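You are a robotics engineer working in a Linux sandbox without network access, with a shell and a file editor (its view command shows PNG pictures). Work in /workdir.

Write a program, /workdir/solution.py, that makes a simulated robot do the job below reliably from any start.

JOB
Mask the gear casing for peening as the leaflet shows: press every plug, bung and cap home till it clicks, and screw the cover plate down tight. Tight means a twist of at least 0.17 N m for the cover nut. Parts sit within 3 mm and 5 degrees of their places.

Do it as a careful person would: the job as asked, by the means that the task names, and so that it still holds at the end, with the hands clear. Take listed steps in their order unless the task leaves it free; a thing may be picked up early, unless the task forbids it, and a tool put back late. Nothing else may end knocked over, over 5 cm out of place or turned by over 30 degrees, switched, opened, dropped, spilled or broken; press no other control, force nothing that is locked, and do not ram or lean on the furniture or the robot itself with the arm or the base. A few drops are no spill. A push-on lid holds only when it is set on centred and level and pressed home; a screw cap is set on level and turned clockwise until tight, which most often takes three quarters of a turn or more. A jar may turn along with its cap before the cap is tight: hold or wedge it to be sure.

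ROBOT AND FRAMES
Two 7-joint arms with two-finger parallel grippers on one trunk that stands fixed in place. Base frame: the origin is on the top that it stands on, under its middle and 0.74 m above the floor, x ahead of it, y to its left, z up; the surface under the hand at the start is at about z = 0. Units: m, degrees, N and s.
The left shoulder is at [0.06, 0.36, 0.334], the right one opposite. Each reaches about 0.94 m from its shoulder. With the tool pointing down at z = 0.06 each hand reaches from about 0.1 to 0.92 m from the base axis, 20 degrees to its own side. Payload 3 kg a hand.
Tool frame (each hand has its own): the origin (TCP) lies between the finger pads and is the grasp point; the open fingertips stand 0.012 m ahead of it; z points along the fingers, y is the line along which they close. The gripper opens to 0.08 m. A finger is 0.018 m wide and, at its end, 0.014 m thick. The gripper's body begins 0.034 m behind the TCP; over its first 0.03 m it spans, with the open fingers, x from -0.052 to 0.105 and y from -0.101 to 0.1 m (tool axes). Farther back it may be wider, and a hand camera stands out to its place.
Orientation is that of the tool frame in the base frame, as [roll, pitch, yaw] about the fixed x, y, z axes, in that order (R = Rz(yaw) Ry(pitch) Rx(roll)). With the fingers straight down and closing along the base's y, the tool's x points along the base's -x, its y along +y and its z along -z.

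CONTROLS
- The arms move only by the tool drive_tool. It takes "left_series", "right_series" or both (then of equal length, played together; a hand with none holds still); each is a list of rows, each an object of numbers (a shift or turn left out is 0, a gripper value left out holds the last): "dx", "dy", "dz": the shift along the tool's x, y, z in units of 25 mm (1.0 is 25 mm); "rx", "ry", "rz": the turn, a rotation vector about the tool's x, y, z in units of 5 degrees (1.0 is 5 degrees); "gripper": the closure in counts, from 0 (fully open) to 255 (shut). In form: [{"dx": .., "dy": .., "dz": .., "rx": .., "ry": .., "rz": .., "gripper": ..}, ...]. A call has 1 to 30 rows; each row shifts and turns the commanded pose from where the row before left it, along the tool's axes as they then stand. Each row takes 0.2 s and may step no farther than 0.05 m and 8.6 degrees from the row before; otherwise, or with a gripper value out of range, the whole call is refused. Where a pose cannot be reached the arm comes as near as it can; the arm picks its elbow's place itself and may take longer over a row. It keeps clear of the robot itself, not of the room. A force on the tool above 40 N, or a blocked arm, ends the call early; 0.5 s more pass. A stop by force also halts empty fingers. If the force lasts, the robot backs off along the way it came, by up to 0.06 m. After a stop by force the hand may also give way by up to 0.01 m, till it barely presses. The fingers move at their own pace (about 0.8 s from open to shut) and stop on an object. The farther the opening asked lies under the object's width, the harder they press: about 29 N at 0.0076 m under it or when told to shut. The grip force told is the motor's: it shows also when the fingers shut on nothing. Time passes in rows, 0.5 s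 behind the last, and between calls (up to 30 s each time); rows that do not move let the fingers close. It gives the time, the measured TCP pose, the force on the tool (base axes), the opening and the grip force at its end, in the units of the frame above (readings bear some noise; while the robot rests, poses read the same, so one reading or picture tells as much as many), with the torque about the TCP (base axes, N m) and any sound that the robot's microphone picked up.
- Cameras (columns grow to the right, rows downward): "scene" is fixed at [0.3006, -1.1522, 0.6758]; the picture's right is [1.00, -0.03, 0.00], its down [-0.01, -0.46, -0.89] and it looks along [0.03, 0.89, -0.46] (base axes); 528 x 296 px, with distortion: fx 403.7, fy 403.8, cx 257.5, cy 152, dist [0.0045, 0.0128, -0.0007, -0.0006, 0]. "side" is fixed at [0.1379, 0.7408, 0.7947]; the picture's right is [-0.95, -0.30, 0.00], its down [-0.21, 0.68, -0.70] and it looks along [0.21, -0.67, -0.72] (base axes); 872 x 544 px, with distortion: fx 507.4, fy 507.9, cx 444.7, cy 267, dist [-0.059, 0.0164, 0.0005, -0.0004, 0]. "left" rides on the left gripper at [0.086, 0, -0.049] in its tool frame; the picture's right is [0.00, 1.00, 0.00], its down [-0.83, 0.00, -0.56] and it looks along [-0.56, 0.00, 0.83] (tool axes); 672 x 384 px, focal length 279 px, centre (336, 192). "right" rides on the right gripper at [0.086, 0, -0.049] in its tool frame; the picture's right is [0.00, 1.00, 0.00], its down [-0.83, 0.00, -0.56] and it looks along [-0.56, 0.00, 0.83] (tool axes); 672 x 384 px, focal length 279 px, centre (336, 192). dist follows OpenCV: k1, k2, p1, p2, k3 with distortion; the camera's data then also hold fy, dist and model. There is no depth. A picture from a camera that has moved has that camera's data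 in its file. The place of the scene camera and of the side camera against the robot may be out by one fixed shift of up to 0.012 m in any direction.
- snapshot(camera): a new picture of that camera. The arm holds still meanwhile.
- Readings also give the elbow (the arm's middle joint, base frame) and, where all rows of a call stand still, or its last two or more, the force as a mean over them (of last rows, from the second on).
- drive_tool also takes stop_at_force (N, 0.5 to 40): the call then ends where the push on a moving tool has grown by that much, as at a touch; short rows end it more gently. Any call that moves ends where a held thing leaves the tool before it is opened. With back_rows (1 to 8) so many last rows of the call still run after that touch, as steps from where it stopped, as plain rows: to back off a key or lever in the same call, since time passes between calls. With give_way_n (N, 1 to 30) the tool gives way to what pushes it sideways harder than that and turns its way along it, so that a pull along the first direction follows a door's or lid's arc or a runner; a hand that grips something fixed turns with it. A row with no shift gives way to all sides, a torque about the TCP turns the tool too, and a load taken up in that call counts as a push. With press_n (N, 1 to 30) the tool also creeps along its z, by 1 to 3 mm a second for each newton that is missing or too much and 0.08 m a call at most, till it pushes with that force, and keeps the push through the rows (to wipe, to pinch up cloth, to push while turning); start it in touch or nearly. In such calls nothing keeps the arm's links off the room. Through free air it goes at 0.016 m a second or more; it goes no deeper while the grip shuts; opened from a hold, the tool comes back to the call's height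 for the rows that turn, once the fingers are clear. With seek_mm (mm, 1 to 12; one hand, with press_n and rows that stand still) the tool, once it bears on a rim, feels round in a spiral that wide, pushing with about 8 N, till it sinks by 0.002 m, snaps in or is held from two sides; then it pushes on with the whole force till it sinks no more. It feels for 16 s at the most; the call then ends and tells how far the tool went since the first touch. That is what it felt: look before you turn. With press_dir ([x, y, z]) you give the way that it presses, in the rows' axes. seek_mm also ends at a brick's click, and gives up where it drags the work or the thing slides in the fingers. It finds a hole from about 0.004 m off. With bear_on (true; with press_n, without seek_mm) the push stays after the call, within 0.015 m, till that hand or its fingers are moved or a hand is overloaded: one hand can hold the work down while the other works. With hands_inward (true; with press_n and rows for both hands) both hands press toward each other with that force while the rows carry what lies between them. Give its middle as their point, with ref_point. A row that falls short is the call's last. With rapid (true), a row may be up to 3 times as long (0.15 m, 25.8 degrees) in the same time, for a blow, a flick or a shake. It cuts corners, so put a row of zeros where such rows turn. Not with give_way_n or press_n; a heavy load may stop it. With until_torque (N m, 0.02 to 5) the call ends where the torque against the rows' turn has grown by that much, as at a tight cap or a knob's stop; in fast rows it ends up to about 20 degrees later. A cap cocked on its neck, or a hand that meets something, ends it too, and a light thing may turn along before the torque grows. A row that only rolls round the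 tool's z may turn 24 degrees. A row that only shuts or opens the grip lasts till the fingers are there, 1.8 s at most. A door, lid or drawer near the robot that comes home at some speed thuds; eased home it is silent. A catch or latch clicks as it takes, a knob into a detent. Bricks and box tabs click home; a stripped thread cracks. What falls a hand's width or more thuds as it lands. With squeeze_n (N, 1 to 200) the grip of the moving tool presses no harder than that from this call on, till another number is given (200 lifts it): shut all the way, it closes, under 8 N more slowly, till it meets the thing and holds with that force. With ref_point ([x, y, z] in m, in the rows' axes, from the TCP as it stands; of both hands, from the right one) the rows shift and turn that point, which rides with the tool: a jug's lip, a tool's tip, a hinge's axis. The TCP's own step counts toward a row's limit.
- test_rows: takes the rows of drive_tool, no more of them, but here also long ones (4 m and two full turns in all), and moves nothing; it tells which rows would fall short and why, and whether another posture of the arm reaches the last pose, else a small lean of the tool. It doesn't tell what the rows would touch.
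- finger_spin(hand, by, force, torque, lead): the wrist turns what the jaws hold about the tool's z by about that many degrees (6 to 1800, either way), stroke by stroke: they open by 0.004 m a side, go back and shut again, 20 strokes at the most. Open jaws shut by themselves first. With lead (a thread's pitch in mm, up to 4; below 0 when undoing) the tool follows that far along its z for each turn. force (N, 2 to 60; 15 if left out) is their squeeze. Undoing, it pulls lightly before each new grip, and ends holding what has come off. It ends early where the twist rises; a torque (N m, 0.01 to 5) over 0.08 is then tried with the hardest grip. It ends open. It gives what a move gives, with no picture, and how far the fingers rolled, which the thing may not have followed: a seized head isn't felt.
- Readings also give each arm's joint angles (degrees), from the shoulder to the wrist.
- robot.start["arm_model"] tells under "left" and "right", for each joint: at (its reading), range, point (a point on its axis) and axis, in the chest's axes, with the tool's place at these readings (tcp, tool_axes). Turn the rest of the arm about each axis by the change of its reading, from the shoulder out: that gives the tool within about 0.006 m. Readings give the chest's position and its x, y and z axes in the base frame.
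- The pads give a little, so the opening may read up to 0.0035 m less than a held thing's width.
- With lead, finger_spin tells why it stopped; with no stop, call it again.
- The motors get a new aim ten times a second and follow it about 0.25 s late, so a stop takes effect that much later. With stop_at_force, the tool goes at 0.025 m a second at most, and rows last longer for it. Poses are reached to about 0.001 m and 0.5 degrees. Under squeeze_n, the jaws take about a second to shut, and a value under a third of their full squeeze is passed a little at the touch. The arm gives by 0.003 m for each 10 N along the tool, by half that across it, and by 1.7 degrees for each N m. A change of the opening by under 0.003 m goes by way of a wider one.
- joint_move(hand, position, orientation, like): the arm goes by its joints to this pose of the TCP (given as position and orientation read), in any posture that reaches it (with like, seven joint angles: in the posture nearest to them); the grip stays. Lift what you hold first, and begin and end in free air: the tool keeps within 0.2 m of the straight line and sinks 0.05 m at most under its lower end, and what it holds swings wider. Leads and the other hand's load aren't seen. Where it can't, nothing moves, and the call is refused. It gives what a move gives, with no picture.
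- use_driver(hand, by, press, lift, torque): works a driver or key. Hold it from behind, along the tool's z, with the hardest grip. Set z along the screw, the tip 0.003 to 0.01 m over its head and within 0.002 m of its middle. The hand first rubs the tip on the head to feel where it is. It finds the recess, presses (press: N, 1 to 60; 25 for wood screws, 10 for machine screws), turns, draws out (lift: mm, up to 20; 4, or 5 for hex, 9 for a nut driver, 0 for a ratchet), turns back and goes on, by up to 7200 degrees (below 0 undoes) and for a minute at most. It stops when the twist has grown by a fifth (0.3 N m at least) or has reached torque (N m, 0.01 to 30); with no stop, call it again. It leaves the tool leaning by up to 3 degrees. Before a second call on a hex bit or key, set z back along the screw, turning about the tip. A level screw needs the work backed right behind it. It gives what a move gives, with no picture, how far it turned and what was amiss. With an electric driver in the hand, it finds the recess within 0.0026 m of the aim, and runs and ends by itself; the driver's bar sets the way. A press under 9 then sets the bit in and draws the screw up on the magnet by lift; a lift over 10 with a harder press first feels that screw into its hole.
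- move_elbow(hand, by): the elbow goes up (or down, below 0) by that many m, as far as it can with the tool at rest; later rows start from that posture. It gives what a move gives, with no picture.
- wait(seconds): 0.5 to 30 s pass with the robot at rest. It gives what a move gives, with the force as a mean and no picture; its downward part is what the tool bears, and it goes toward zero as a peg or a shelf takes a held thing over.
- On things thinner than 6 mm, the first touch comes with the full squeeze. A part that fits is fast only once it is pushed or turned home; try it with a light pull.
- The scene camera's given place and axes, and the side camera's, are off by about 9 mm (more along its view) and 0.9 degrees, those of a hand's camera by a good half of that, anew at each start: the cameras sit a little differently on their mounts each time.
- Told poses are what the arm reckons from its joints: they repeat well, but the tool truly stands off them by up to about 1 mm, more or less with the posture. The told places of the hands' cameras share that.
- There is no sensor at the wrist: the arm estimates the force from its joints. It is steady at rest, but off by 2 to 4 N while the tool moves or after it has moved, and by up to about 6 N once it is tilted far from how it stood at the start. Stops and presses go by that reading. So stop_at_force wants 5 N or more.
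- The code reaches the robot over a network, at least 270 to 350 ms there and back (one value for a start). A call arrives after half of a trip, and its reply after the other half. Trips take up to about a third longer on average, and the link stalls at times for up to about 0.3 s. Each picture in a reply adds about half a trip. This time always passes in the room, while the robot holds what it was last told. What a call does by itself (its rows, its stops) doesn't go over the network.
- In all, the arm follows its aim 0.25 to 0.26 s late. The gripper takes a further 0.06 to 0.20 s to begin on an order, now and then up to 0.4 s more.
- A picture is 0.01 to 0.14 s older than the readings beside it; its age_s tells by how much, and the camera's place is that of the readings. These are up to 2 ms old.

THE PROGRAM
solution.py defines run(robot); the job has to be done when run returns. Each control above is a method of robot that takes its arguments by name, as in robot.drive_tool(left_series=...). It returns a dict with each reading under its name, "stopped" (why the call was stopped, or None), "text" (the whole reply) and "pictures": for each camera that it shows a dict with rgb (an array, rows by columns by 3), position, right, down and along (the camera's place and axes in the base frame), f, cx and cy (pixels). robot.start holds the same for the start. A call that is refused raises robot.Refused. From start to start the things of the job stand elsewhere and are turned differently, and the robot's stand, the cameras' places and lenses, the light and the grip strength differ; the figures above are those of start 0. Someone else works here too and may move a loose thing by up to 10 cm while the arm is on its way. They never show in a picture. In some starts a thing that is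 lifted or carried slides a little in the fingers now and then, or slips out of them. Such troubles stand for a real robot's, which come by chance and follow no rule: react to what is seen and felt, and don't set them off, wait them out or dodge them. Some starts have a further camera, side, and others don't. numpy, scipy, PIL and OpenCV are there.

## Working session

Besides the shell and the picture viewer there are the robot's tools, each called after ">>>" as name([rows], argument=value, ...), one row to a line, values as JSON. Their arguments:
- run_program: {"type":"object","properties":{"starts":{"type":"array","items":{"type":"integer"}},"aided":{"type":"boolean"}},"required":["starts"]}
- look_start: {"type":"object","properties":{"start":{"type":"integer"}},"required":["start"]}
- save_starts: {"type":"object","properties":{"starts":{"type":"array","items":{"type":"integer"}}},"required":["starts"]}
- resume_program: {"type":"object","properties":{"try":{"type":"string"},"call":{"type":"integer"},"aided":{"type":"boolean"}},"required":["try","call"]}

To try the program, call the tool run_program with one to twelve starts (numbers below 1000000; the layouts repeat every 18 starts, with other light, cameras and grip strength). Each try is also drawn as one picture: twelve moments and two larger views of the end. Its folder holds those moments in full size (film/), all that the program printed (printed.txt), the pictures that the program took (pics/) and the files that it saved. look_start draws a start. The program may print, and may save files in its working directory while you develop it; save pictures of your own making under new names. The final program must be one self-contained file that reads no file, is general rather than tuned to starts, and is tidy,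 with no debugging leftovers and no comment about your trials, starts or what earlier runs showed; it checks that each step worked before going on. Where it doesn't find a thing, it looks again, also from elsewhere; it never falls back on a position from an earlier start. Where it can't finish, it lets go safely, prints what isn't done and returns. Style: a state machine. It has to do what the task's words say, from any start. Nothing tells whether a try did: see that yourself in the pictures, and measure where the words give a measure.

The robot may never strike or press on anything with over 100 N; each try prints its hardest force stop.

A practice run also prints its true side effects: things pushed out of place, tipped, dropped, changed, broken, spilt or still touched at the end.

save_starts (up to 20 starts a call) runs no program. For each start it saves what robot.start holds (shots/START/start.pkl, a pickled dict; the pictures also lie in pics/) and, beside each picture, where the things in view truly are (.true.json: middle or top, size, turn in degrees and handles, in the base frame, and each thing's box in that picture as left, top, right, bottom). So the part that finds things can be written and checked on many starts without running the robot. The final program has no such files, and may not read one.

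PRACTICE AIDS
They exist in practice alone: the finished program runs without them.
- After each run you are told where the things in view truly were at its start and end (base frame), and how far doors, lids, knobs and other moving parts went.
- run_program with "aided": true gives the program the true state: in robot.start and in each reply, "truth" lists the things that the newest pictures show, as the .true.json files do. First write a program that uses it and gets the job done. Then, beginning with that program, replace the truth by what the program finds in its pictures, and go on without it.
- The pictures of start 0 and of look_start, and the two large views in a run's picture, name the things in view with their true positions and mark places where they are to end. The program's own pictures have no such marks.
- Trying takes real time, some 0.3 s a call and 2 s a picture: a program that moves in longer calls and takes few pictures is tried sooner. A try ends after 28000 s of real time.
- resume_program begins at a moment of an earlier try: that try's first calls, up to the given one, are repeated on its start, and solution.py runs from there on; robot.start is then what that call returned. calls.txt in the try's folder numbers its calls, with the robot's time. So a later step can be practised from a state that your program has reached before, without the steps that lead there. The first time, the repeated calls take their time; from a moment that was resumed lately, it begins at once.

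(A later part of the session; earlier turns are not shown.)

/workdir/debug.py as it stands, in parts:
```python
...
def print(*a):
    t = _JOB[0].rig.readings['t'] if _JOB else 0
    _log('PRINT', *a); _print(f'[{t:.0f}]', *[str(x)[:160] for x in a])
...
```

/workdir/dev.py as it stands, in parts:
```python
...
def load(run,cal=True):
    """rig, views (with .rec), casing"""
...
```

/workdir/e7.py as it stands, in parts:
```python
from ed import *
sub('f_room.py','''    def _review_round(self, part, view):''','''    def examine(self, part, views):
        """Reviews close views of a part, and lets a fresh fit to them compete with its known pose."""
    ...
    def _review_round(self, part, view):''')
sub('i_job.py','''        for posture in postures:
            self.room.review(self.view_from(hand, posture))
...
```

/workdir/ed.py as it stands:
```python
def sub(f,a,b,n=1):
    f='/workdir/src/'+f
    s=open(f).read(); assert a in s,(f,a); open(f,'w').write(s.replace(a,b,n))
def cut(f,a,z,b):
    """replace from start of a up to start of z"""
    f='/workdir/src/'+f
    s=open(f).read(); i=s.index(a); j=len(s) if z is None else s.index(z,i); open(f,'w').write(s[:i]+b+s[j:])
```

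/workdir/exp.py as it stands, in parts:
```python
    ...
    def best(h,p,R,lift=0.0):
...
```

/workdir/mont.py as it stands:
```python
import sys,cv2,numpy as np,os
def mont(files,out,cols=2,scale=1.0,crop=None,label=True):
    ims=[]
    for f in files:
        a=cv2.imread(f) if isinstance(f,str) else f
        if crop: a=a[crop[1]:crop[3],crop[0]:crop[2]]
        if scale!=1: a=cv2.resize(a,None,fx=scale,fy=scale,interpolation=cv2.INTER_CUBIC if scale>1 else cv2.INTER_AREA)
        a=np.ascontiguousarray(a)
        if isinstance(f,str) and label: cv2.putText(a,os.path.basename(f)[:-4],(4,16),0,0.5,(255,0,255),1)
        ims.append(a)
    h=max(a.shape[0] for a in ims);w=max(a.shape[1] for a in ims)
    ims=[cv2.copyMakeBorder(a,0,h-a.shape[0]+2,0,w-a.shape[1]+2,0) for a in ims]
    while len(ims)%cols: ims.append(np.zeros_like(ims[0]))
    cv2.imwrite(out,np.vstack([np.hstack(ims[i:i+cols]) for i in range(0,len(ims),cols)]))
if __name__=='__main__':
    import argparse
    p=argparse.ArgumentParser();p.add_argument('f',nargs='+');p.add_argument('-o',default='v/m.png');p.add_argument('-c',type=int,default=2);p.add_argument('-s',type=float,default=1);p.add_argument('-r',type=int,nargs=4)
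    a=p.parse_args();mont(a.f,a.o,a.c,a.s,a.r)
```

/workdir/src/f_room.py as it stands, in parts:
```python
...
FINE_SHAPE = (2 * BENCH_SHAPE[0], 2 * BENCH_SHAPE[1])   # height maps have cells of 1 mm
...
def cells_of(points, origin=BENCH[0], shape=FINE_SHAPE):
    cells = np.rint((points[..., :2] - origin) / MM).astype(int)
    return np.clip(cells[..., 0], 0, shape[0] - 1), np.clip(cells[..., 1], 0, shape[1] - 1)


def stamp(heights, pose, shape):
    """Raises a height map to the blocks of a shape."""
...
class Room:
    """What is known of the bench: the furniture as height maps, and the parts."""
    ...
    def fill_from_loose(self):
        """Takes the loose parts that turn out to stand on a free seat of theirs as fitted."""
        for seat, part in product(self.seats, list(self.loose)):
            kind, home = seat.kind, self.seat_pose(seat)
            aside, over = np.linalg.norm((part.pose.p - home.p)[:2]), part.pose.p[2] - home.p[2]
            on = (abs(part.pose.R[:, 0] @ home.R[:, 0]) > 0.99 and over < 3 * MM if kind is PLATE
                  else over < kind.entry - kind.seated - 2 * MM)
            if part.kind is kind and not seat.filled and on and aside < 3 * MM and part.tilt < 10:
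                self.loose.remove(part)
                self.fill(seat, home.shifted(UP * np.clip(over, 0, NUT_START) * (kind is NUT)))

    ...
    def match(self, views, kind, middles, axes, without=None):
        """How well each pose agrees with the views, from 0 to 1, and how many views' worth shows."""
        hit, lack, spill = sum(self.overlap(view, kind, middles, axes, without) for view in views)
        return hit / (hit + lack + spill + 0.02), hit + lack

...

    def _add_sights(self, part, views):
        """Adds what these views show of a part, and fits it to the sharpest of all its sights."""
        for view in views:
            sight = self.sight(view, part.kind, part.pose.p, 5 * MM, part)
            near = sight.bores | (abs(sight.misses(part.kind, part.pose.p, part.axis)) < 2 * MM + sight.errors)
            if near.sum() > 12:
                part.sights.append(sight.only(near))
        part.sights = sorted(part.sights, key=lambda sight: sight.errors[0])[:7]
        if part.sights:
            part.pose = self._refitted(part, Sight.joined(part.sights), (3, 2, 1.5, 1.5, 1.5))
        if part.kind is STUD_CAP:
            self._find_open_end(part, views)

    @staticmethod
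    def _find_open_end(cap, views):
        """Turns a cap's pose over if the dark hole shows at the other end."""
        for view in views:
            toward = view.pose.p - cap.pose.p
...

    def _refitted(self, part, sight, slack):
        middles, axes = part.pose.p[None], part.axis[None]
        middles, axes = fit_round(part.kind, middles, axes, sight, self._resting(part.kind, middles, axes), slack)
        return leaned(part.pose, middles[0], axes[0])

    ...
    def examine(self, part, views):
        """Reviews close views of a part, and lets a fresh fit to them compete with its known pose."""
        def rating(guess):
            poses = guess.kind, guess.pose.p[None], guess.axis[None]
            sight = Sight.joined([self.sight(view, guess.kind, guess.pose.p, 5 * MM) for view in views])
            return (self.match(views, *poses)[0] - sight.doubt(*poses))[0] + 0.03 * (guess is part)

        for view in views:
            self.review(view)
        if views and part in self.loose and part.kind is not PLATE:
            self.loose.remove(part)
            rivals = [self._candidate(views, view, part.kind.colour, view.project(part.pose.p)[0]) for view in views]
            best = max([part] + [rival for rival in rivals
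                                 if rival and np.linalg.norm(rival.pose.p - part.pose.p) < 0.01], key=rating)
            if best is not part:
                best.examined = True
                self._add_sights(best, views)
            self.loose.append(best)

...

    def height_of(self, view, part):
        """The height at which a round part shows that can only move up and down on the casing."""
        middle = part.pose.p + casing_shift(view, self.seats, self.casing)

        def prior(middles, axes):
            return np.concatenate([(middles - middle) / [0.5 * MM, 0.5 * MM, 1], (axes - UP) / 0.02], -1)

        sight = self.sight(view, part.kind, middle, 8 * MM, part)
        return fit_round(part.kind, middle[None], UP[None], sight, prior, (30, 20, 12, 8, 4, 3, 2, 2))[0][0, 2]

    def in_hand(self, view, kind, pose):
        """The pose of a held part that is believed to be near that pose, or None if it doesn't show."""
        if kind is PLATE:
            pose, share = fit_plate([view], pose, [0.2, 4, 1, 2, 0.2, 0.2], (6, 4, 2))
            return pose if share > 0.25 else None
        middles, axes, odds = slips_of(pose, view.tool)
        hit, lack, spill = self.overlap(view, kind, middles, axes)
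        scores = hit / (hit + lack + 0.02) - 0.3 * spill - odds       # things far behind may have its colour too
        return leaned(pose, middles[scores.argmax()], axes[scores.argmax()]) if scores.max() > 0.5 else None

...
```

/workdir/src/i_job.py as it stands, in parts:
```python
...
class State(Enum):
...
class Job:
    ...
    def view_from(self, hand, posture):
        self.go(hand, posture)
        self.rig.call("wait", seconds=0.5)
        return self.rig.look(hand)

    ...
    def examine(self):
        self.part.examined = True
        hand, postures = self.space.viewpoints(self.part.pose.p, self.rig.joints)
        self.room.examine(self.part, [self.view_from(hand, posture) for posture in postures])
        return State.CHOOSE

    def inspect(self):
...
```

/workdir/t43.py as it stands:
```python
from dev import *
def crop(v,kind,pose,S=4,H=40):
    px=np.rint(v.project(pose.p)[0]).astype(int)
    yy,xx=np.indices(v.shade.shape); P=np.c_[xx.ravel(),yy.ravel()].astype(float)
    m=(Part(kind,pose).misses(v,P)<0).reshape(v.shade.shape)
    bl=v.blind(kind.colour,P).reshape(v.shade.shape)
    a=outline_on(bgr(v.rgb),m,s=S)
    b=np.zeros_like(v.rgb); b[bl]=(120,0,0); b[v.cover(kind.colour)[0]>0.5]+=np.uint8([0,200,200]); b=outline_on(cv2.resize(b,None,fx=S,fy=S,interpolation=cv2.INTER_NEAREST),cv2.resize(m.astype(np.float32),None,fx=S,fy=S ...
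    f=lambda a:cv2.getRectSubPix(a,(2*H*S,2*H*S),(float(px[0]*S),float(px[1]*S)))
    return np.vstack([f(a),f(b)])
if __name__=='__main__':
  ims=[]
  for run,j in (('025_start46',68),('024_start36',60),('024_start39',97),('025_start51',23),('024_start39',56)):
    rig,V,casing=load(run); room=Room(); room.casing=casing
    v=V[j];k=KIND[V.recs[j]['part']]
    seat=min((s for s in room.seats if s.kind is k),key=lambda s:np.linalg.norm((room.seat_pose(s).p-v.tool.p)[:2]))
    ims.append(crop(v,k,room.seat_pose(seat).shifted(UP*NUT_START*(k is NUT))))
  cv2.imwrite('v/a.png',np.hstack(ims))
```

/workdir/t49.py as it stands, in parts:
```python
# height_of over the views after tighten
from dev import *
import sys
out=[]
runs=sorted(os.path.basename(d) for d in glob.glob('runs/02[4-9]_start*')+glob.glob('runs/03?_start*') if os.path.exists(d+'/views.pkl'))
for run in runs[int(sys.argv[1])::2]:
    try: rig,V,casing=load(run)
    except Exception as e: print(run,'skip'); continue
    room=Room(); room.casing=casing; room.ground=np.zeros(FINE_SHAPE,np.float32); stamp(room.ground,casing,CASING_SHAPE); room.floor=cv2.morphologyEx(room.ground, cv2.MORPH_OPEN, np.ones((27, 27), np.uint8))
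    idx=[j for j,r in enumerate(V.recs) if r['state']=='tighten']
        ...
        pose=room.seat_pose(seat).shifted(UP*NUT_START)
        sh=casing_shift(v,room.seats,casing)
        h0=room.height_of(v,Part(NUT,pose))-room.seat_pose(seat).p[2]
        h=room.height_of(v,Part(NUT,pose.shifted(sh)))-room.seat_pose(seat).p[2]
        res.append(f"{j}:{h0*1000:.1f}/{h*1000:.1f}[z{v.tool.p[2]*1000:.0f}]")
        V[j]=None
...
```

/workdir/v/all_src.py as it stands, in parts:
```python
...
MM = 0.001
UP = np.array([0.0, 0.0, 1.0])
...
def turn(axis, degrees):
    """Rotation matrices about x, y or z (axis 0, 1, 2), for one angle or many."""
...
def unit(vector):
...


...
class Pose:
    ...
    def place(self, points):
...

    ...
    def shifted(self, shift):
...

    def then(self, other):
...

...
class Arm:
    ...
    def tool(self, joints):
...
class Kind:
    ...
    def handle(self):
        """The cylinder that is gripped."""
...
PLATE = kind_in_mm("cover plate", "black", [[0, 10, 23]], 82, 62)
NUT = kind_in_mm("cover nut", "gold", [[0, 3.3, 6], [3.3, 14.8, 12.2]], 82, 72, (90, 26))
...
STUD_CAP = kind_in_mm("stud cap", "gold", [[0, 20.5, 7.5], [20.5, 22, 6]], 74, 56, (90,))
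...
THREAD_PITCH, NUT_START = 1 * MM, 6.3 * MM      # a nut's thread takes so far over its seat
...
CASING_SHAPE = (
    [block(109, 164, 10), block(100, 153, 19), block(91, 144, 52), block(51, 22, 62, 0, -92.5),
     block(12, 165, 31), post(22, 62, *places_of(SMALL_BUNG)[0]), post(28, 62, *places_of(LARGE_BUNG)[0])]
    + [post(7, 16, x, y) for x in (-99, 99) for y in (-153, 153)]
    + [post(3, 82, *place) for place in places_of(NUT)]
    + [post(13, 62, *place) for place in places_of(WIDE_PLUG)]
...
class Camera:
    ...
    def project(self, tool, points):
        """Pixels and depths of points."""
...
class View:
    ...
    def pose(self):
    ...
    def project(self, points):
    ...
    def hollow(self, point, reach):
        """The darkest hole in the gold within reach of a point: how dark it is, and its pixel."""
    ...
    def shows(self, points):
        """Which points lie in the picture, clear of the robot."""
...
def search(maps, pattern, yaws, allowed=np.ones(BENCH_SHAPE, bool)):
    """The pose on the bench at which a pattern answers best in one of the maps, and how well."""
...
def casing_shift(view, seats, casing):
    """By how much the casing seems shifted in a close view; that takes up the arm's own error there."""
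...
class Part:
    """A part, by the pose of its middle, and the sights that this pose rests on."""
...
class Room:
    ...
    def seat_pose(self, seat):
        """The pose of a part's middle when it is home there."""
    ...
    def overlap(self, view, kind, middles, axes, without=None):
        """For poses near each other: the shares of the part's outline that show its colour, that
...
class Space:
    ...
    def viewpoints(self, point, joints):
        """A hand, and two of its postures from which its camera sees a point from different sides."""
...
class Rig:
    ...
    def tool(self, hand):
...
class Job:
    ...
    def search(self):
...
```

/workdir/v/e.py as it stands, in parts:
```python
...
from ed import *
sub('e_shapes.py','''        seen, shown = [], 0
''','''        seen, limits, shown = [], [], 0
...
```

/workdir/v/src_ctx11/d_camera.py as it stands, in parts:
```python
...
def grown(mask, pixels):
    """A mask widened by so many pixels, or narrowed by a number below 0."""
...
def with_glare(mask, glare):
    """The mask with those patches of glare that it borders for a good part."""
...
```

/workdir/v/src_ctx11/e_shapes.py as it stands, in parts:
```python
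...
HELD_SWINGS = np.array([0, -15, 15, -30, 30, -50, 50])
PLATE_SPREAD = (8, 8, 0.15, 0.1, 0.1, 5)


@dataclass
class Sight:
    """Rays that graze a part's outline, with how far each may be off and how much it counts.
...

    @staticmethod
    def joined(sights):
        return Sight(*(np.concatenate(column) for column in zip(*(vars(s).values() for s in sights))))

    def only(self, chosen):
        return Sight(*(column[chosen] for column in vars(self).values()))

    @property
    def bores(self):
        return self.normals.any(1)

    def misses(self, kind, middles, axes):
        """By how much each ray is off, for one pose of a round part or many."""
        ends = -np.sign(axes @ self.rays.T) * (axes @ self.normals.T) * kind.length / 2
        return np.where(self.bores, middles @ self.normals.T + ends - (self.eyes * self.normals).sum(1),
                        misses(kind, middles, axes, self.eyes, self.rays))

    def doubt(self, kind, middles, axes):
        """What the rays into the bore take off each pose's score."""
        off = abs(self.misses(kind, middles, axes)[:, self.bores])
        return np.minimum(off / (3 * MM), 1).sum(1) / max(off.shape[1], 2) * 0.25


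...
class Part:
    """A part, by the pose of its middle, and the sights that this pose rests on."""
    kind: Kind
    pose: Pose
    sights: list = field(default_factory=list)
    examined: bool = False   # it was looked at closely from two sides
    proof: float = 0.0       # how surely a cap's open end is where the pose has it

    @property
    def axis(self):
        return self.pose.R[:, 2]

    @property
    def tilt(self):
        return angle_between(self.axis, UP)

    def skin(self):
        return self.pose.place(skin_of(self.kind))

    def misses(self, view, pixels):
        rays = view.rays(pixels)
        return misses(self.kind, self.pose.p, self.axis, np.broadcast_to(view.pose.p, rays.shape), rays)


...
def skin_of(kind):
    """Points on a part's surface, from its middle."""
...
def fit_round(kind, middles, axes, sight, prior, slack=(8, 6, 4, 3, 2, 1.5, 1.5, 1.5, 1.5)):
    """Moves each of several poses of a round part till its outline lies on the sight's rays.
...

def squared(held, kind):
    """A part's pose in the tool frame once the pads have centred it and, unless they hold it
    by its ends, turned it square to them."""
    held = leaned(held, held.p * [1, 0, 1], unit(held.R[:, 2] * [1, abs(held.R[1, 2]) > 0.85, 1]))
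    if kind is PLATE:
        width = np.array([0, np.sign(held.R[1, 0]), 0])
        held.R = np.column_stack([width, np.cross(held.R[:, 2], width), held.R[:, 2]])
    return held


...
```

```bash
cd /workdir && python3 - <<'E'
from ed import *
sub('e_shapes.py',"PLATE_SPREAD = (8, 8, 0.15, 0.1, 0.1, 5)\n","PLATE_SPREAD = (8, 8, 0.15, 0.1, 0.1, 5)\nBORE_DEPTH = 0.9 * MM      # how deep in a bore the middle of its dark patch lies\n")
sub('e_shapes.py',"(axes @ self.normals.T) * kind.length / 2\n","(axes @ self.normals.T) * (kind.length / 2 - BORE_DEPTH)\n")
sub('e_shapes.py',"""    proof: float = 0.0       # how surely a cap's open end is where the pose has it
""","""    proof: float = 0.0       # how surely a cap's open end, or a nut's collar, is where the pose has it
""")
sub('e_shapes.py',"""    def skin(self):
        return self.pose.place(skin_of(self.kind))
""","""    @property
    def upturned(self):
        \"\"\"Its pose when it is turned over about the middle of its handle.\"\"\"
        return self.pose.then(Pose(UP * (self.kind.handle[:2].sum() - self.kind.length), turn(0, 180)))

    def skin(self):
        return self.pose.place(skin_of(self.kind))
""")
sub('e_shapes.py',"""def squared(held, kind):""",'''def staying(middles, axes, spread):
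    """A prior for fits: the parts keep their axes, and their middles within that spread."""
    return lambda moved, leaned: np.concatenate([(moved - middles) / spread, (leaned - axes) / 0.02], -1)


def collar_proof(nut, sight):
    """How much better a nut's pose than the upturned one puts its bore within the outline of one view."""
    poses = nut.pose, nut.upturned
    middles, axes = np.array([pose.p for pose in poses]), np.array([pose.R[:, 2] for pose in poses])
    middles, axes = fit_round(NUT, middles, axes, sight.only(~sight.bores), staying(middles, axes, [1, 1, 0.1 * MM]))
    own, other = np.linalg.norm(sight.misses(NUT, middles, axes)[:, sight.bores], axis=1)
    return (other - own) * MM / sight.errors[0] ** 2


def squared(held, kind):''')
cut('f_room.py',"    def _add_sights(self, part, views):","    def _refitted",'''    def _add_sights(self, part, views):
        """Adds what these views show of a part, turns it over if they speak for that, and fits it to
        the sharpest of all its sights."""
        for view in views:
            sight = self.sight(view, part.kind, part.pose.p, 5 * MM, part)
            near = sight.bores | (abs(sight.misses(part.kind, part.pose.p, part.axis)) < 2 * MM + sight.errors)
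            if near.sum() > 12:
                part.sights.append(sight.only(near))
                part.proof += collar_proof(part, sight.only(near)) if sight.bores.any() else 0
            part.proof += opening_proof(part, view) if part.kind is STUD_CAP else 0
        if part.proof < 0:
            part.pose, part.proof = part.upturned, -part.proof
        part.sights = sorted(part.sights, key=lambda sight: sight.errors[0])[:7]
        if part.sights:
            part.pose = self._refitted(part, Sight.joined(part.sights), (3, 2, 1.5, 1.5, 1.5))

''')
sub('e_shapes.py',"""def squared(held, kind):""",'''def opening_proof(cap, view):
    """How well a view agrees that the dark hole is at the cap's lower end and none at the other."""
    toward = view.pose.p - cap.pose.p
    facing = cap.axis @ unit(toward)
    end = cap.pose.p + np.sign(facing) * cap.axis * cap.kind.length / 2
    if abs(facing) < 0.3 or not view.shows(end[None])[0]:
        return 0.0
    return facing * (0.2 - min(view.hollow(end, 2.4 * MM)[0], 0.4)) / (toward @ toward)


def squared(held, kind):''')
cut('f_room.py',"    def height_of(self, view, part):","    def in_hand",'''    def height_of(self, view, part):
        """The height at which a round part shows that can only move up and down on the casing."""
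        middle = part.pose.p + casing_shift(view, self.seats, self.casing)
        sight, prior = self.sight(view, part.kind, middle, 8 * MM, part), staying(middle, UP, [0.5 * MM, 0.5 * MM, 1])
        return fit_round(part.kind, middle[None], UP[None], sight, prior, (30, 20, 12, 8, 4, 3, 2, 2))[0][0, 2]

''')
sub('f_room.py',"""            on = (abs(part.pose.R[:, 0] @ home.R[:, 0]) > 0.99 and over < 3 * MM if kind is PLATE
                  else over < kind.entry - kind.seated - 2 * MM)
""","""            least = NUT_START / 2 if kind is NUT and not seat.tries else -np.inf     # only turning takes it lower
            on = (abs(part.pose.R[:, 0] @ home.R[:, 0]) > 0.99 and over < 3 * MM if kind is PLATE
                  else least < over < kind.entry - kind.seated - 2 * MM)
""")
E
cat t39.py | head -30; cat t5.py
```

```text
from t37 import *
def one(s):
    cv2.setNumThreads(1)
    rig,V,casing=load(f'024_start{s}'); room=Room(); room.casing=casing; room.ground=np.zeros(FINE_SHAPE,np.float32); stamp(room.ground,casing,CASING_SHAPE); room.floor=room.ground
    out=[];last=-9
    for s_,i,r,tool,x in cases():
        if s_!=s or r['part']=='cover plate': continue
        first=V.recs[i-1]['state']!='carry'
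        if not first or r['part']=='cover nut' and 0: continue
        v=V[i]; v.robot=[]; kind=KIND[r['part']]; b=Pose(*r['before']); row=[]
        tp=tool.local(x['centre'])
        true=Pose(b.p*[0,1,0]+tp*[1,0,1],b.R)
        tests=[b,b.shifted(v.tool.R[2]*4*MM),Pose(np.zeros(3),turn(1,45)).then(b),Pose(np.zeros(3),turn(1,-45)).then(b)]
        for t in tests:
            f=room.in_hand(v,kind,v.tool.then(t)); h=v.tool.inverse().then(f) if f else t
            e=true.local(h.p)*1000; lat=(h.p-true.p)@np.cross([0,1,0],b.R[:,2])*1000
            row.append([lat,e[2],wrap(lean(h.R)-lean(b.R)),f is None])
        out.append((s,r['n'],r['part'],lean(b.R),np.array(row),[(b.p-true.p)@np.cross([0,1,0],b.R[:,2])*1000,true.local(b.p)[2]*1000]))
        V[i]=None
    return out
if __name__=='__main__':
    from multiprocessing import Pool
    R=sum(Pool(2).map(one,range(30,42)),[])
    A=np.array([r[4] for r in R]); B=np.array([r[5] for r in R])
    print(len(R),'prior rms',np.sqrt((B**2).mean(0)),'mean',B.mean(0))
    for j,name in enumerate(['asis','slid','rot+','rot-']):
        a=A[:,j]; bad=(abs(a[:,0])>2)|(abs(a[:,1])>2.5)|(abs(a[:,2])>6)
        print(name,'mean',a[~bad,:3].mean(0),'rms',np.sqrt((a[~bad,:3]**2).mean(0)),'bad',bad.sum(),'none',a[:,3].sum(),Counter(r[2] for r,x in zip(R,bad) if x).most_common())
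        if j<2:
            for r,x in zip(R,bad):
from dev import *
def one(s):
    cv2.setNumThreads(1)
    t=time.time();rig,room,vs,ok=surveyed(s)
    out=compare(room,s)+["NUT %s t%.0f"%(np.round(p.pose.p*1000),p.tilt) for p in room.loose if p.kind is NUT and p.tilt>3]
    for p in room.loose:
        if p.kind is PLATE: p.sights=[0,0]
    pickle.dump(dict(casing=(room.casing.p,room.casing.R),ground=room.ground.astype(np.float16),barred=room.barred,parts=[(p.kind.name,p.pose.p,p.pose.R,len(p.sights),p.proof) for p in room.loose]),open(f'v/room{s}.pkl','wb'))
    cv2.imwrite(f'v/h{s}.png',hpic(room)[::3,300:1650:3])
    return f'{s} {"" if ok else "NOSTAND"} n{len(room.loose)} {time.time()-t:.0f}s '+' | '.join(out)
if __name__=='__main__':
    from multiprocessing import Pool
    for o in Pool(2).imap(one,[int(a) for a in sys.argv[1:]] or range(18)): print(o,flush=True)
```

```bash
cd /workdir && python3 - <<'E'
from ed import *
cut('f_room.py',"    def _add_sights(self, part, views):","    def _refitted",'''    def _add_sights(self, part, views):
        """Adds what these views show of a part, fits it to the sharpest of all its sights, and turns
        it over if the views speak for that."""
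        fresh = []
        for view in views:
            sight = self.sight(view, part.kind, part.pose.p, 5 * MM, part)
            near = sight.bores | (abs(sight.misses(part.kind, part.pose.p, part.axis)) < 2 * MM + sight.errors)
            if near.sum() > 12:
                fresh.append(sight.only(near))
        part.sights = sorted(part.sights + fresh, key=lambda sight: sight.errors[0])[:7]
        if part.sights:
            part.pose = self._refitted(part, Sight.joined(part.sights), (3, 2, 1.5, 1.5, 1.5))
        part.proof += sum(opening_proof(part, view) for view in views if part.kind is STUD_CAP)
        part.proof += sum(collar_proof(part, sight) for sight in fresh if sight.bores.any())
        if part.proof < 0:
            part.pose, part.proof = part.upturned, -part.proof
            self._add_sights(part, [])

''')
E
cat > t56.py <<'E'
# nut flip test through Room.examine, begun from the right and from the wrong way up
from dev import *
import sys,re
out=[]
runs=sorted(os.path.basename(d) for d in glob.glob('runs/02[4-9]_start*') if os.path.exists(d+'/views.pkl'))
for run in runs[int(sys.argv[1])::2]:
    L=open(f'runs/{run}/log.txt').read().split('\n')
    rig,V,casing=load(run); byn={r['n']:j for j,r in enumerate(V.recs)}
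    room=Room(); room.casing=casing; base=np.zeros(FINE_SHAPE,np.float32); stamp(base,casing,CASING_SHAPE)
    room.detect=lambda views:None
    for i,l in enumerate(L):
        if l=='EXAMINE cover nut':
            k=i+1; js=[]; pos=[]
            while L[k].startswith(' '):
                m=re.match(r'  (\d+) snapshot',L[k])
                if m: js.append(byn[int(m[1])])
                m=re.search(r'cover nut \[\s*(\S+)\s+(\S+)\s+([^\s\]]+)\s*\] t(\d+)',L[k])
                if m: pos.append([float(x) for x in m.groups()])
                k+=1
            if not js or not pos: continue
            vs=[V[j] for j in js]; p=min(pos,key=lambda p:np.linalg.norm(vs[0].project(np.array(p[:3])/1000)[0]-[336,192]))
            if 10<p[3]<170: continue
            P=np.array(p[:3])/1000; true=Pose(P,np.eye(3) if p[3]<90 else turn(0,180))
            if run=='028_start117' and abs(p[0]-346)<3: true=Part(NUT,true).upturned
            lvl=0 if true.p[2]<0.0098 else 0.004 if true.p[2]<0.015 else true.p[2]-0.0074
            room.ground=base.copy(); room.ground[np.ix_(*[np.arange(c-40,c+40) for c in cells_of(P)])]=lvl; room.floor=room.ground
            res=[]
            for pose in (true,Part(NUT,true).upturned):
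                room.loose=[Part(NUT,pose)]; room.examine(room.loose[0],vs)
                q=room.loose[0] if room.loose else None
                res.append((q.tilt,q.proof,(q.pose.p[2]-lvl)*1000) if q else (-1,0,0))
            out.append((run,js[0],true.R[2,2]<0,res))
            for j in js: V[j]=None
pickle.dump(out,open(f'v/flip{sys.argv[1]}.pkl','wb'))
E
cat > t56b.py <<'E'
import pickle,numpy as np
np.set_printoptions(precision=1,suppress=True)
R=pickle.load(open('/workdir/v/flip0.pkl','rb'))+pickle.load(open('/workdir/v/flip1.pkl','rb'))
a=np.array([r[3] for r in R if not r[2]]); print(len(a)); print(np.percentile(a[:,0],[0,1,10,50,90,99,100],axis=0).T); print(np.percentile(a[:,1],[0,1,10,50,90,99,100],axis=0).T)
for r in R:
    x=np.array(r[3])
    if r[2] or x[:,0].max()>5 or x[:,1].min()<2: print(r[:3],x.ravel())
E
time (OMP_NUM_THREADS=1 python3 t56.py 0 &  OMP_NUM_THREADS=1 python3 t56.py 1; wait); python3 t56b.py
```

```text
149
[[-1.  -1.  -1.   0.6  1.4  5.  90.2]
 [ 0.   0.   0.   6.1  7.  19.7 21.5]
 [ 0.   0.   0.   8.1  8.8  9.4 12.2]]
[[-1.  -1.  -1.   0.6  1.4  5.  76.6]
 [ 0.   0.   0.   3.7  4.6 17.9 18.5]
 [ 0.   0.   0.   8.1  8.8  9.4  9.8]]
('024_start30', 17, np.False_) [0.3 1.9 7.4 0.5 1.  7.4]
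('024_start34', 19, np.False_) [-1  0  0 -1  0  0]
('024_start34', 21, np.False_) [-1  0  0 -1  0  0]
('025_start52', 34, np.False_) [-1  0  0 -1  0  0]
('025_start52', 36, np.False_) [-1  0  0 -1  0  0]
('025_start52', 38, np.False_) [-1  0  0 -1  0  0]
('025_start52', 40, np.False_) [-1  0  0 -1  0  0]
('025_start52', 42, np.False_) [-1  0  0 -1  0  0]
('025_start52', 44, np.False_) [-1  0  0 -1  0  0]
('025_start52', 46, np.False_) [-1  0  0 -1  0  0]
('025_start52', 48, np.False_) [-1  0  0 -1  0  0]
('025_start52', 50, np.False_) [-1  0  0 -1  0  0]
('025_start52', 52, np.False_) [-1  0  0 -1  0  0]
('025_start52', 54, np.False_) [-1  0  0 -1  0  0]
('025_start52', 56, np.False_) [-1  0  0 -1  0  0]
('025_start52', 58, np.False_) [-1  0  0 -1  0  0]
('025_start52', 60, np.False_) [-1  0  0 -1  0  0]
('026_start55', 52, np.False_) [0.8 6.1 8.3 0.8 1.7 8.3]
('026_start55', 60, np.False_) [0.7 6.2 7.9 0.7 1.7 7.9]
('026_start69', 17, np.False_) [0.6 5.9 8.6 0.5 1.1 8.6]
('027_start101', 17, np.False_) [0.9 6.4 8.  1.  1.4 8. ]
('024_start37', 19, np.False_) [0.4 6.9 8.1 0.4 1.9 8.1]
('024_start39', 32, np.False_) [5.1 4.2 8.8 5.2 4.4 8.8]
('024_start41', 66, np.True_) [179.1   5.3   7.3 179.1   4.2   7.3]
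('024_start41', 82, np.True_) [179.1   5.7   7.4 179.1   4.7   7.4]
('025_start49', 25, np.False_) [90.2  0.  12.2 76.6  0.   9.8]
('025_start49', 27, np.False_) [-1  0  0 -1  0  0]
('025_start51', 17, np.False_) [0.9 6.1 8.4 0.9 1.3 8.4]
('025_start51', 147, np.False_) [ 2.2 18.9  8.1  2.2  0.3  8.1]
('025_start59', 32, np.True_) [179.4   5.5   6.8 179.4   3.9   6.8]
('025_start59', 43, np.True_) [179.3   5.3   7.6 179.3   3.8   7.6]
('026_start54', 19, np.False_) [0.5 6.4 8.8 0.5 1.7 8.8]
('028_start117', 19, np.False_) [1.7 4.7 8.4 1.7 0.5 8.4]
('028_start117', 32, np.True_) [179.2   6.4   7.3 179.2   5.1   7.3]
real	0m34.890s
user	0m59.981s
sys	0m0.835s
```

```bash
cd /workdir && python3 - <<'E'
s=open('t49.py').read()
s=s.replace("""        sh=casing_shift(v,room.seats,casing)
""","").replace("""        h=room.height_of(v,Part(NUT,pose.shifted(sh)))-room.seat_pose(seat).p[2]
""","").replace("""f"{j}:{h0*1000:.1f}/{h*1000:.1f}[z{v.tool.p[2]*1000:.0f}]\"""","""f"{h0*1000:.1f}@{v.tool.p[2]*1000:.0f}\"""")
open('t49.py','w').write(s)
E
(OMP_NUM_THREADS=1 python3 t49.py 0 > v/o0.txt &  OMP_NUM_THREADS=1 python3 t49.py 1 > v/o1.txt; wait); python3 - <<'E'
import re,numpy as np
t=open('/workdir/v/o0.txt').read()+open('/workdir/v/o1.txt').read()
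a=np.array(re.findall(r'(-?[\d.]+)@(\d+)',t),float)
print(np.percentile(a[a[:,1]>140,0],[0,1,10,50,90,99,100]),np.percentile(a[(a[:,1]>117.5)&(a[:,1]<125),0],[0,1,10,50,90,99,100]))
E
grep 117 v/o?.txt; grep -nE "^(EXAMINE|SEARCH|PRINT|APPROACH|LAY|  plan)|cover nut \[" runs/025_start52/log.txt | sed -n 8,40p | cut -c1-140
```

```text
[-1.1  -1.   -0.7   0.75  1.6   2.1   2.1 ] [5.1   5.205 5.5   6.35  6.9   7.2   7.5  ]
v/o1.txt:028_start117 -2.2@113 -0.0@150 6.7@119 1.3@150
104:    cover nut [ 381.  -365.7    7.5] t2 n4 
107:  plan left cover plate [ 272.  -207.4    9. ] t0 -> [540.  480.    5.5] cost 4.0 2.2 1.2 th5 o0.9 z17.5 w20 cpu 2.5
108:APPROACH cover plate
114:  plan left cover plate [ 271.6 -206.6    8.1] t0 -> [540.  480.    5.5] cost 6.0 4.3 1.1 th5 o0.9 z17.5 w10 cpu 1.1
131:LAY cover plate
134:EXAMINE cover plate
142:  plan left cover plate [540.3 481.    3.3] t0 -> [340.2  26.3  67. ] cost 4.7 1.3 1.2 th0 o0.0 z15.1 w14 cpu 0.2
143:APPROACH cover plate
147:  plan left cover plate [540.1 480.8   3.5] t0 -> [340.2  26.3  67. ] cost 4.2 0.9 1.1 th0 o0.0 z15.1 w18 cpu 0.2
172:EXAMINE cover nut
179:    cover nut [ 350.  -168.    11.6] t1 n7 
181:EXAMINE cover nut
188:    cover nut [ 381.4 -366.4    7.3] t2 n1 
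190:EXAMINE cover nut
197:    cover nut [ 381.3 -366.5    7.2] t1 n1 
199:EXAMINE cover nut
206:    cover nut [ 381.4 -366.4    7.1] t1 n1 
208:EXAMINE cover nut
215:    cover nut [ 381.5 -366.4    7.2] t2 n1 
217:EXAMINE cover nut
224:    cover nut [ 381.4 -366.5    7.2] t2 n1 
226:EXAMINE cover nut
233:    cover nut [ 381.2 -366.4    7.2] t1 n1 
235:EXAMINE cover nut
242:    cover nut [ 381.7 -366.3    7.2] t2 n1 
244:EXAMINE cover nut
251:    cover nut [ 381.2 -366.4    7.1] t2 n1 
253:EXAMINE cover nut
260:    cover nut [ 381.2 -366.6    7.1] t1 n1 
262:EXAMINE cover nut
269:    cover nut [ 381.6 -366.3    7.2] t2 n1 
271:EXAMINE cover nut
278:    cover nut [ 381.5 -366.3    7.3] t2 n1 
```

```bash
cd /workdir && cat > t57.py <<'E'
from dev import *
from t43 import crop
ims=[]
for run,js,P in (('025_start52',(34,35),(381.4,-366.4,7.4)),('024_start34',(19,20),None),('025_start49',(25,26,27,28),None)):
    rig,V,casing=load(run)
    room=Room(); room.casing=casing; room.ground=np.zeros(FINE_SHAPE,np.float32); room.floor=room.ground
    if P is None:
        import re
        L=open(f'runs/{run}/log.txt').read().split('\n'); k=[i for i,l in enumerate(L) if l.startswith(f"  {V.recs[js[0]]['n']} snapshot")][0]
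        print(run,[l for l in L[k:k+40] if 'nut' in l][:6])
        P=[float(x) for x in re.search(r'cover nut \[\s*(\S+)\s+(\S+)\s+([^\s\]]+)',next(l for l in L[k:] if 'cover nut [' in l)).groups()]
    pose=Pose(np.array(P)/1000,np.eye(3))
    for j in js[:2]:
        print(run,j,room.overlap(V[j],NUT,pose.p[None],UP[None]).ravel()); ims.append(crop(V[j],NUT,pose,S=3))
cv2.imwrite('v/a.png',np.hstack(ims))
E
python3 t57.py
```

```text
025_start52 34 [0.23 0.61 0.  ]
025_start52 35 [0.99 0.01 0.01]
024_start34 ['    cover nut [ 381.6 -365.2    6.9] t1 n1 ', 'EXAMINE cover nut', '    cover nut [ 381.8 -365.3    7. ] t1 n1 ', 'EXAMINE cover nut', '    cover nut [ 381.5 -364.9    7.2] t2 n3 ', '  plan left cover nut [ 350.4 -167.4   10.5] t1 -> [374.5  27.1  79.4] cost 2.3 0.3 0.6 th0 o0.0 z15.4 w18 cpu 1.1']
024_start34 19 [0.18 0.61 0.01]
024_start34 20 [0.94 0.03 0.  ]
025_start49 ['    cover nut [ 642.6 -417.8    8.3] t0 n1 ', '    cover nut [ 646.9 -446.1    7.9] t179 n1 ', 'EXAMINE cover nut', '    cover nut [ 646.9 -446.1    7.9] t179 n1 ', '    cover nut [ 642.6 -417.8    8.3] t0 n1 ', '  plan left cover nut [ 393.6 -327.7    8.1] t2 -> [374.8  76.8  79.4] cost 3.6 1.4 1.0 th0 o0.0 z13.9 w18 cpu 0.8']
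025_start49 25 [0.12 0.68 0.24]
025_start49 26 [0.   0.59 0.01]
```

View /workdir/v/a.png

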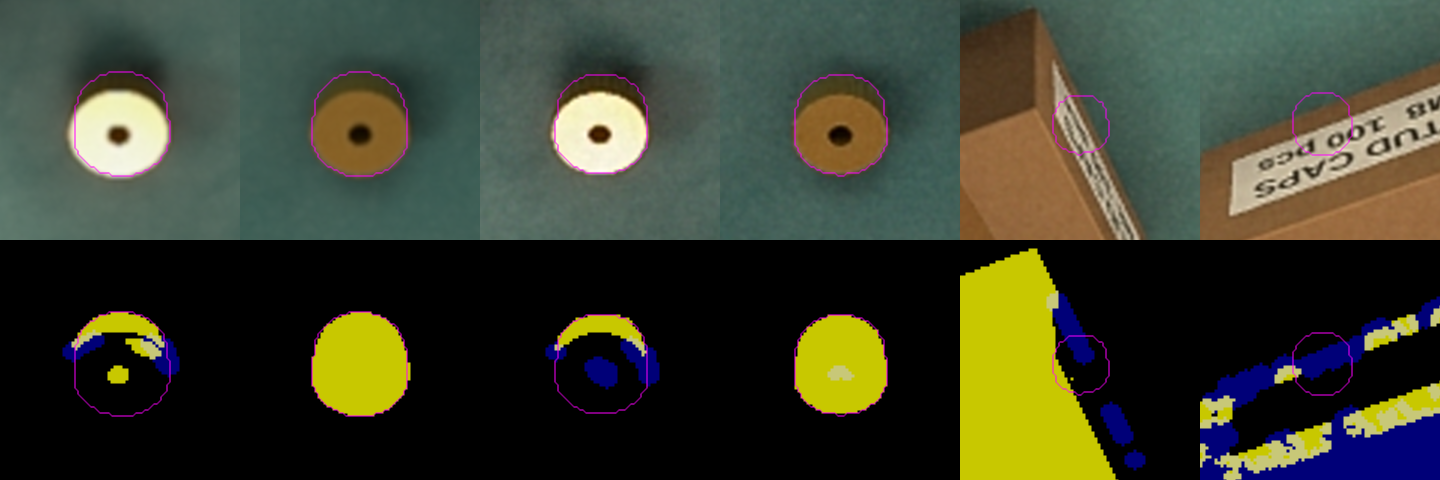

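```bash
cd /workdir && sed -n 1,175p src/d_camera.py
```

```text
# ---------------------------------------------------------------- cameras

BENCH = np.array([[0.0, -0.80], [0.80, 0.95]])   # corners of the area that is searched
MAT_COLOUR = np.array([0.70, 1.0, 0.94])
# Hue from and to, and least saturation, once the picture is balanced on the mat.
COLOURS = {"red": (-15, 15, 0.45), "orange": (15, 31, 0.48), "gold": (31, 84, 0.40),
           "green": (95, 143, 0.36), "blue": (200, 240, 0.48)}
CELL = 2 * MM
BENCH_SHAPE = tuple(np.round((BENCH[1] - BENCH[0]) / CELL).astype(int))


def cell_to_xy(cell):
    return BENCH[0] + np.asarray(cell) * CELL


def within(point, radius):
    """The bench's cells that lie so near to a point."""
    rows, columns = np.ogrid[:BENCH_SHAPE[0], :BENCH_SHAPE[1]]
    row, column = (point[:2] - BENCH[0]) / CELL
    return np.hypot(rows - row, columns - column) * CELL < radius


def grown(mask, pixels):
    """A mask widened by so many pixels, or narrowed by a number below 0."""
    disc = cv2.getStructuringElement(cv2.MORPH_ELLIPSE, (2 * abs(pixels) + 1,) * 2)
    return (cv2.dilate if pixels > 0 else cv2.erode)(mask.astype(np.uint8), disc) > 0


def mean_near(image, weight, blur):
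    """The weighted mean of an image round each pixel."""
    weight = weight.astype(np.float32).reshape(weight.shape + (1,) * (image.ndim - 2))
    total = cv2.GaussianBlur(weight, (0, 0), blur).reshape(weight.shape)
    return cv2.GaussianBlur(image * weight, (0, 0), blur) / (total + 1e-6)


def without_specks(mask):
    """The mask with its small holes filled."""
    _, labels, stats, _ = cv2.connectedComponentsWithStats((~mask).astype(np.uint8), connectivity=4)
    return mask | (stats[:, cv2.CC_STAT_AREA] < 1200)[labels]


def with_glare(mask, glare):
    """The mask with those patches of glare that it borders for a good part."""
    count, labels, stats, _ = cv2.connectedComponentsWithStats(grown(glare, 1).view(np.uint8))
    around = cv2.dilate(labels.astype(np.float32), np.ones((3, 3), np.uint8)).astype(int) * (labels == 0)
    share = np.bincount(around[mask], minlength=count) / np.maximum(np.bincount(around.ravel(), minlength=count), 1)
    return mask | ((share > 0.25) & (stats[:, cv2.CC_STAT_AREA] < 5000))[labels] & (labels > 0)


def axes_of(picture):
    return Rotation.from_matrix(np.array([picture["right"], picture["down"], picture["along"]]).T).as_matrix()


class Camera:
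    """A hand camera; its mount in the tool frame is the told one until it is calibrated."""

    def __init__(self, hand, picture, tool):
        self.hand = hand
        self.told = self.mount = tool.inverse().then(Pose(np.array(picture["position"]), axes_of(picture)))
        self.f = picture["f"]
        self.balance = np.ones(3)
        self.centre = np.array([picture["cx"], picture["cy"]]) - 0.5

    def project(self, tool, points):
        """Pixels and depths of points."""
        local = tool.then(self.mount).local(points)
        depth = local[..., 2]
        return local[..., :2] / np.maximum(depth, 1e-3)[..., None] * self.f + self.centre, depth


class View:
    """A picture of a hand camera, with the hand's pose and opening and the balls that fill the robot."""

    def __init__(self, camera, tool, opening, rgb, robot):
        self.camera, self.tool, self.opening, self.rgb, self.robot = camera, tool, opening, rgb, robot
        self.shade = np.log(cv2.GaussianBlur(rgb.mean(2, dtype=np.float32), (0, 0), 0.6) + 25)
        self.mat, self.masks, self._unsure = self._segment()
        self._covers, self._clear = {}, (None, None)

    @property
    def clear(self):
        """A mask of where the robot is well out of the way."""
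        if self._clear[0] is not self.camera.mount:
            self._clear = self.camera.mount, 1 - self.hidden(3 * MM)
        return self._clear[1]

    @cached_property
    def _on_robot(self):
        return self.hidden(MM)

    @cached_property
    def plate_shade(self):
        """Shades in which the mat counts as bright, so that the plate is dark on every ground."""
        red, green, _ = cv2.split(cv2.GaussianBlur(self.rgb * np.float32(self.camera.balance), (0, 0), 0.7))
        return np.log(green + 2.5 * np.maximum(green - red, 0) + 25)

    def black(self):
        """A mask of what is colourless and darker than the mat."""
        green = cv2.GaussianBlur(self.rgb[..., 1], (0, 0), 1.0)
        level = np.median(green[self.mat]) if self.mat.mean() > 0.02 else 100
        return (green < 0.92 * level) & ~self.mat & ~np.any(list(self.masks.values()), axis=0)

    def _segment(self):
        """Masks of the mat, of each colour of part, and of where it is too pale, dark or covered to tell."""
        rgb = cv2.GaussianBlur(self.rgb.astype(np.float32), (0, 0), 0.6)
        red, green, blue = cv2.split(rgb)
        teal = (green > 1.2 * red) & (blue > 1.05 * red) & (green > 0.9 * blue) & (green > 40)
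        if teal.mean() > 0.08:
            self.camera.balance = MAT_COLOUR / np.median(rgb[teal] / green[teal, None], axis=0)
        rgb *= self.camera.balance.astype(np.float32)
        hue, saturation, value = cv2.split(cv2.cvtColor(rgb / 255, cv2.COLOR_RGB2HSV))
        hue = (hue + 30) % 360 - 30
        hue[(self.rgb[..., 0] > 250) & (hue > 31) & (hue < 36)] = 30     # glare shifts orange
        saturation[(green > 230) & (hue > 45) & (saturation > 0.22)] = 1  # and pales brass
        masks, pale = ({name: (hue >= low) & (hue < high) & (saturation > least * share) & (value * saturation > chroma)
                        for name, (low, high, least) in COLOURS.items()} for share, chroma in ((1, 0.06), (0.55, 0.03)))
        for name in ("orange", "gold"):                 # these also form fringes round other parts
            masks[name] &= grown(grown(masks[name], -1), 2)
        least, most = self.rgb.min(2), self.rgb.max(2)
        masks["gold"] = without_specks(reduce(with_glare, (least > 190, (least > 120) & (most > 250)), masks["gold"]))
        unsure = {name: grown(np.any([masks[other] for other in masks if other != name], axis=0), 1)
                  | grown(grown(((most < 24) | pale[name]) & ~masks[name], -1), 3) for name in masks}
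        return (abs(hue - 168) < 22) & (saturation > 0.15) & (value > 0.08), masks, unsure

    def cover(self, colour):
        """A mask of the pixels that the colour covers by half or more, and the points of its outline."""
        if colour not in self._covers:
            mask, rgb = self.masks[colour], self.rgb.astype(np.float32)
            core, near = grown(mask, -1), grown(mask, 2)
            rgb -= 0.7 * rgb.mean(2, keepdims=True)
            back = mean_near(rgb, ~near + 1e-3 * ~mask, 2.0)
            step = mean_near(rgb, core + 0.05 * mask, 1.0) - back
            share = ((rgb - back) * step).sum(2) / ((step ** 2).sum(2) + 1e-3)
            share = np.where(core, 1, np.clip(share, 0, 1) * near).astype(np.float32)
            points = []
            for way, (a, b) in zip(np.eye(2), ((share[:, :-1], share[:, 1:]), (share[:-1], share[1:]))):
                at = np.nonzero((a > 0.5) != (b > 0.5))
                points.append(np.c_[at[::-1]] + np.outer((0.5 - a[at]) / (b[at] - a[at]), way))
            self._covers[colour] = (share > 0.5).view(np.uint8), np.vstack(points)
        return self._covers[colour]

    def blind(self, colour, pixels):
        """Which of these pixels say nothing of a part of that colour."""
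        return map_coordinates(self._unsure[colour] | self._on_robot, pixels.T[::-1], order=0, cval=1) > 0

    @property
    def pose(self):
        return self.tool.then(self.camera.mount)

    def project(self, points):
        return self.camera.project(self.tool, points)

    def rays(self, pixels):
        flat = (np.asarray(pixels) - self.camera.centre) / self.camera.f
        return unit(np.concatenate([flat, np.ones(flat.shape[:-1] + (1,))], -1) @ self.pose.R.T)

    def hidden(self, spare):
        """A mask of where the hand's own fingers and the rest of the robot show."""
        outlines = [self.tool.place([[x * (half + spare), side * (self.opening / 2 + y), z + spare]
                                     for z, half, inner, outer in piece
                                     for x in (-1, 1) for y in (inner - spare, outer + spare)])
                    for side in (-1, 1) for piece in zip(FINGER_SHAPE, FINGER_SHAPE[1:])]
        circle = turn(2, np.arange(0, 360, 30))[:, :2, 0]
        outlines += [ball[:3] + ball[3] * circle @ across(unit(ball[:3] - self.pose.p)) for ball in self.robot]
        mask = np.zeros(self.shade.shape, np.uint8)
        for pixels, depth in map(self.project, outlines):
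            if depth.min() > 0.01:
                cv2.fillConvexPoly(mask, cv2.convexHull(np.round(pixels).astype(np.int32)), 1)
        return mask

    def hollow(self, point, reach):
        """The darkest hole in the gold within reach of a point: how dark it is, and its pixel."""
        pixel, depth = self.project(point)
```

```bash
cd /workdir && cp src/d_camera.py v/d_camera_before.py && python3 - <<'E'
from ed import *
cut('d_camera.py',"def with_glare(mask, glare):","def axes_of",'''def with_glare(mask, glare, least=0.25):
    """The mask with those patches of glare of whose border it makes up that share."""
    count, labels, stats, _ = cv2.connectedComponentsWithStats(grown(glare, 1).view(np.uint8))
    around = cv2.dilate(labels.astype(np.float32), np.ones((3, 3), np.uint8)).astype(int) * (labels == 0)
    share = np.bincount(around[mask], minlength=count) / np.maximum(np.bincount(around.ravel(), minlength=count), 1)
    return mask | ((share > least) & (stats[:, cv2.CC_STAT_AREA] < 5000))[labels] & (labels > 0)


''')
sub('d_camera.py',"""        unsure = {name: grown(""","""        pale["gold"] |= with_glare(masks["gold"], (least > 150) & (most > 250), 0.03)
        unsure = {name: grown(""")
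sub('i_job.py',"""        self.part.examined = True
        hand, postures = self.space.viewpoints(self.part.pose.p, self.rig.joints)
        self.room.examine(self.part, [self.view_from(hand, posture) for posture in postures])
        return State.CHOOSE
""","""        place = self.part.pose.p
        hand, postures = self.space.viewpoints(place, self.rig.joints)
        self.room.examine(self.part, [self.view_from(hand, posture) for posture in postures])
        for part in self.room.loose:
            part.examined |= part is self.part or np.linalg.norm(part.pose.p - place) < 0.01
        return State.CHOOSE
""")
sub('f_room.py',"""                best.examined = True
""","")
E
python3 t57.py; (OMP_NUM_THREADS=1 python3 t56.py 0 &  OMP_NUM_THREADS=1 python3 t56.py 1; wait); python3 t56b.py | grep -vE "start52', (3[68]|4|5)"
```

```text
025_start52 34 [0.23 0.61 0.  ]
025_start52 35 [0.99 0.01 0.01]
024_start34 ['    cover nut [ 381.6 -365.2    6.9] t1 n1 ', 'EXAMINE cover nut', '    cover nut [ 381.8 -365.3    7. ] t1 n1 ', 'EXAMINE cover nut', '    cover nut [ 381.5 -364.9    7.2] t2 n3 ', '  plan left cover nut [ 350.4 -167.4   10.5] t1 -> [374.5  27.1  79.4] cost 2.3 0.3 0.6 th0 o0.0 z15.4 w18 cpu 1.1']
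024_start34 19 [0.12 0.12 0.01]
024_start34 20 [0.94 0.03 0.  ]
025_start49 ['    cover nut [ 642.6 -417.8    8.3] t0 n1 ', '    cover nut [ 646.9 -446.1    7.9] t179 n1 ', 'EXAMINE cover nut', '    cover nut [ 646.9 -446.1    7.9] t179 n1 ', '    cover nut [ 642.6 -417.8    8.3] t0 n1 ', '  plan left cover nut [ 393.6 -327.7    8.1] t2 -> [374.8  76.8  79.4] cost 3.6 1.4 1.0 th0 o0.0 z13.9 w18 cpu 0.8']
025_start49 25 [0.12 0.68 0.24]
025_start49 26 [0.   0.59 0.01]
149
[[-1.  -1.   0.1  0.6  1.4  5.  90.2]
 [ 0.   0.   1.5  6.1  7.  19.7 21.5]
 [ 0.   0.   7.3  8.1  8.8  9.4 12.2]]
[[-1.  -1.   0.1  0.6  1.4  5.  76.6]
 [ 0.   0.   0.2  3.7  4.7 17.9 18.5]
 [ 0.   0.   7.3  8.1  8.8  9.4  9.8]]
('024_start30', 17, np.False_) [0.3 1.9 7.4 0.5 1.  7.4]
('024_start34', 19, np.False_) [0.2 2.9 6.9 0.2 0.5 6.9]
('024_start34', 21, np.False_) [-1  0  0 -1  0  0]
('025_start52', 34, np.False_) [-1  0  0 -1  0  0]
('025_start52', 60, np.False_) [-1  0  0 -1  0  0]
('026_start55', 52, np.False_) [0.8 6.1 8.3 0.8 1.7 8.3]
('026_start55', 60, np.False_) [0.7 6.2 7.9 0.7 1.7 7.9]
('026_start69', 17, np.False_) [0.6 5.9 8.6 0.5 1.1 8.6]
('027_start101', 17, np.False_) [0.9 6.4 8.  1.  1.4 8. ]
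('024_start37', 19, np.False_) [0.4 6.9 8.1 0.4 1.9 8.1]
('024_start39', 32, np.False_) [5.1 4.2 8.8 5.2 4.4 8.8]
('024_start41', 66, np.True_) [179.1   5.3   7.3 179.1   4.2   7.3]
('024_start41', 82, np.True_) [179.1   5.7   7.4 179.1   4.7   7.4]
('025_start49', 25, np.False_) [90.2  0.  12.2 76.6  0.   9.8]
('025_start49', 27, np.False_) [-1  0  0 -1  0  0]
('025_start51', 17, np.False_) [0.9 6.1 8.4 0.9 1.3 8.4]
('025_start51', 147, np.False_) [ 2.2 18.9  8.1  2.2  0.3  8.1]
('025_start59', 32, np.True_) [179.4   5.5   6.8 179.4   3.9   6.8]
('025_start59', 43, np.True_) [179.3   5.3   7.6 179.3   3.8   7.6]
('026_start54', 19, np.False_) [0.5 6.4 8.8 0.5 1.7 8.8]
('028_start117', 19, np.False_) [1.7 4.7 8.4 1.7 0.5 8.4]
('028_start117', 32, np.True_) [179.2   6.4   7.3 179.2   5.1   7.3]
```

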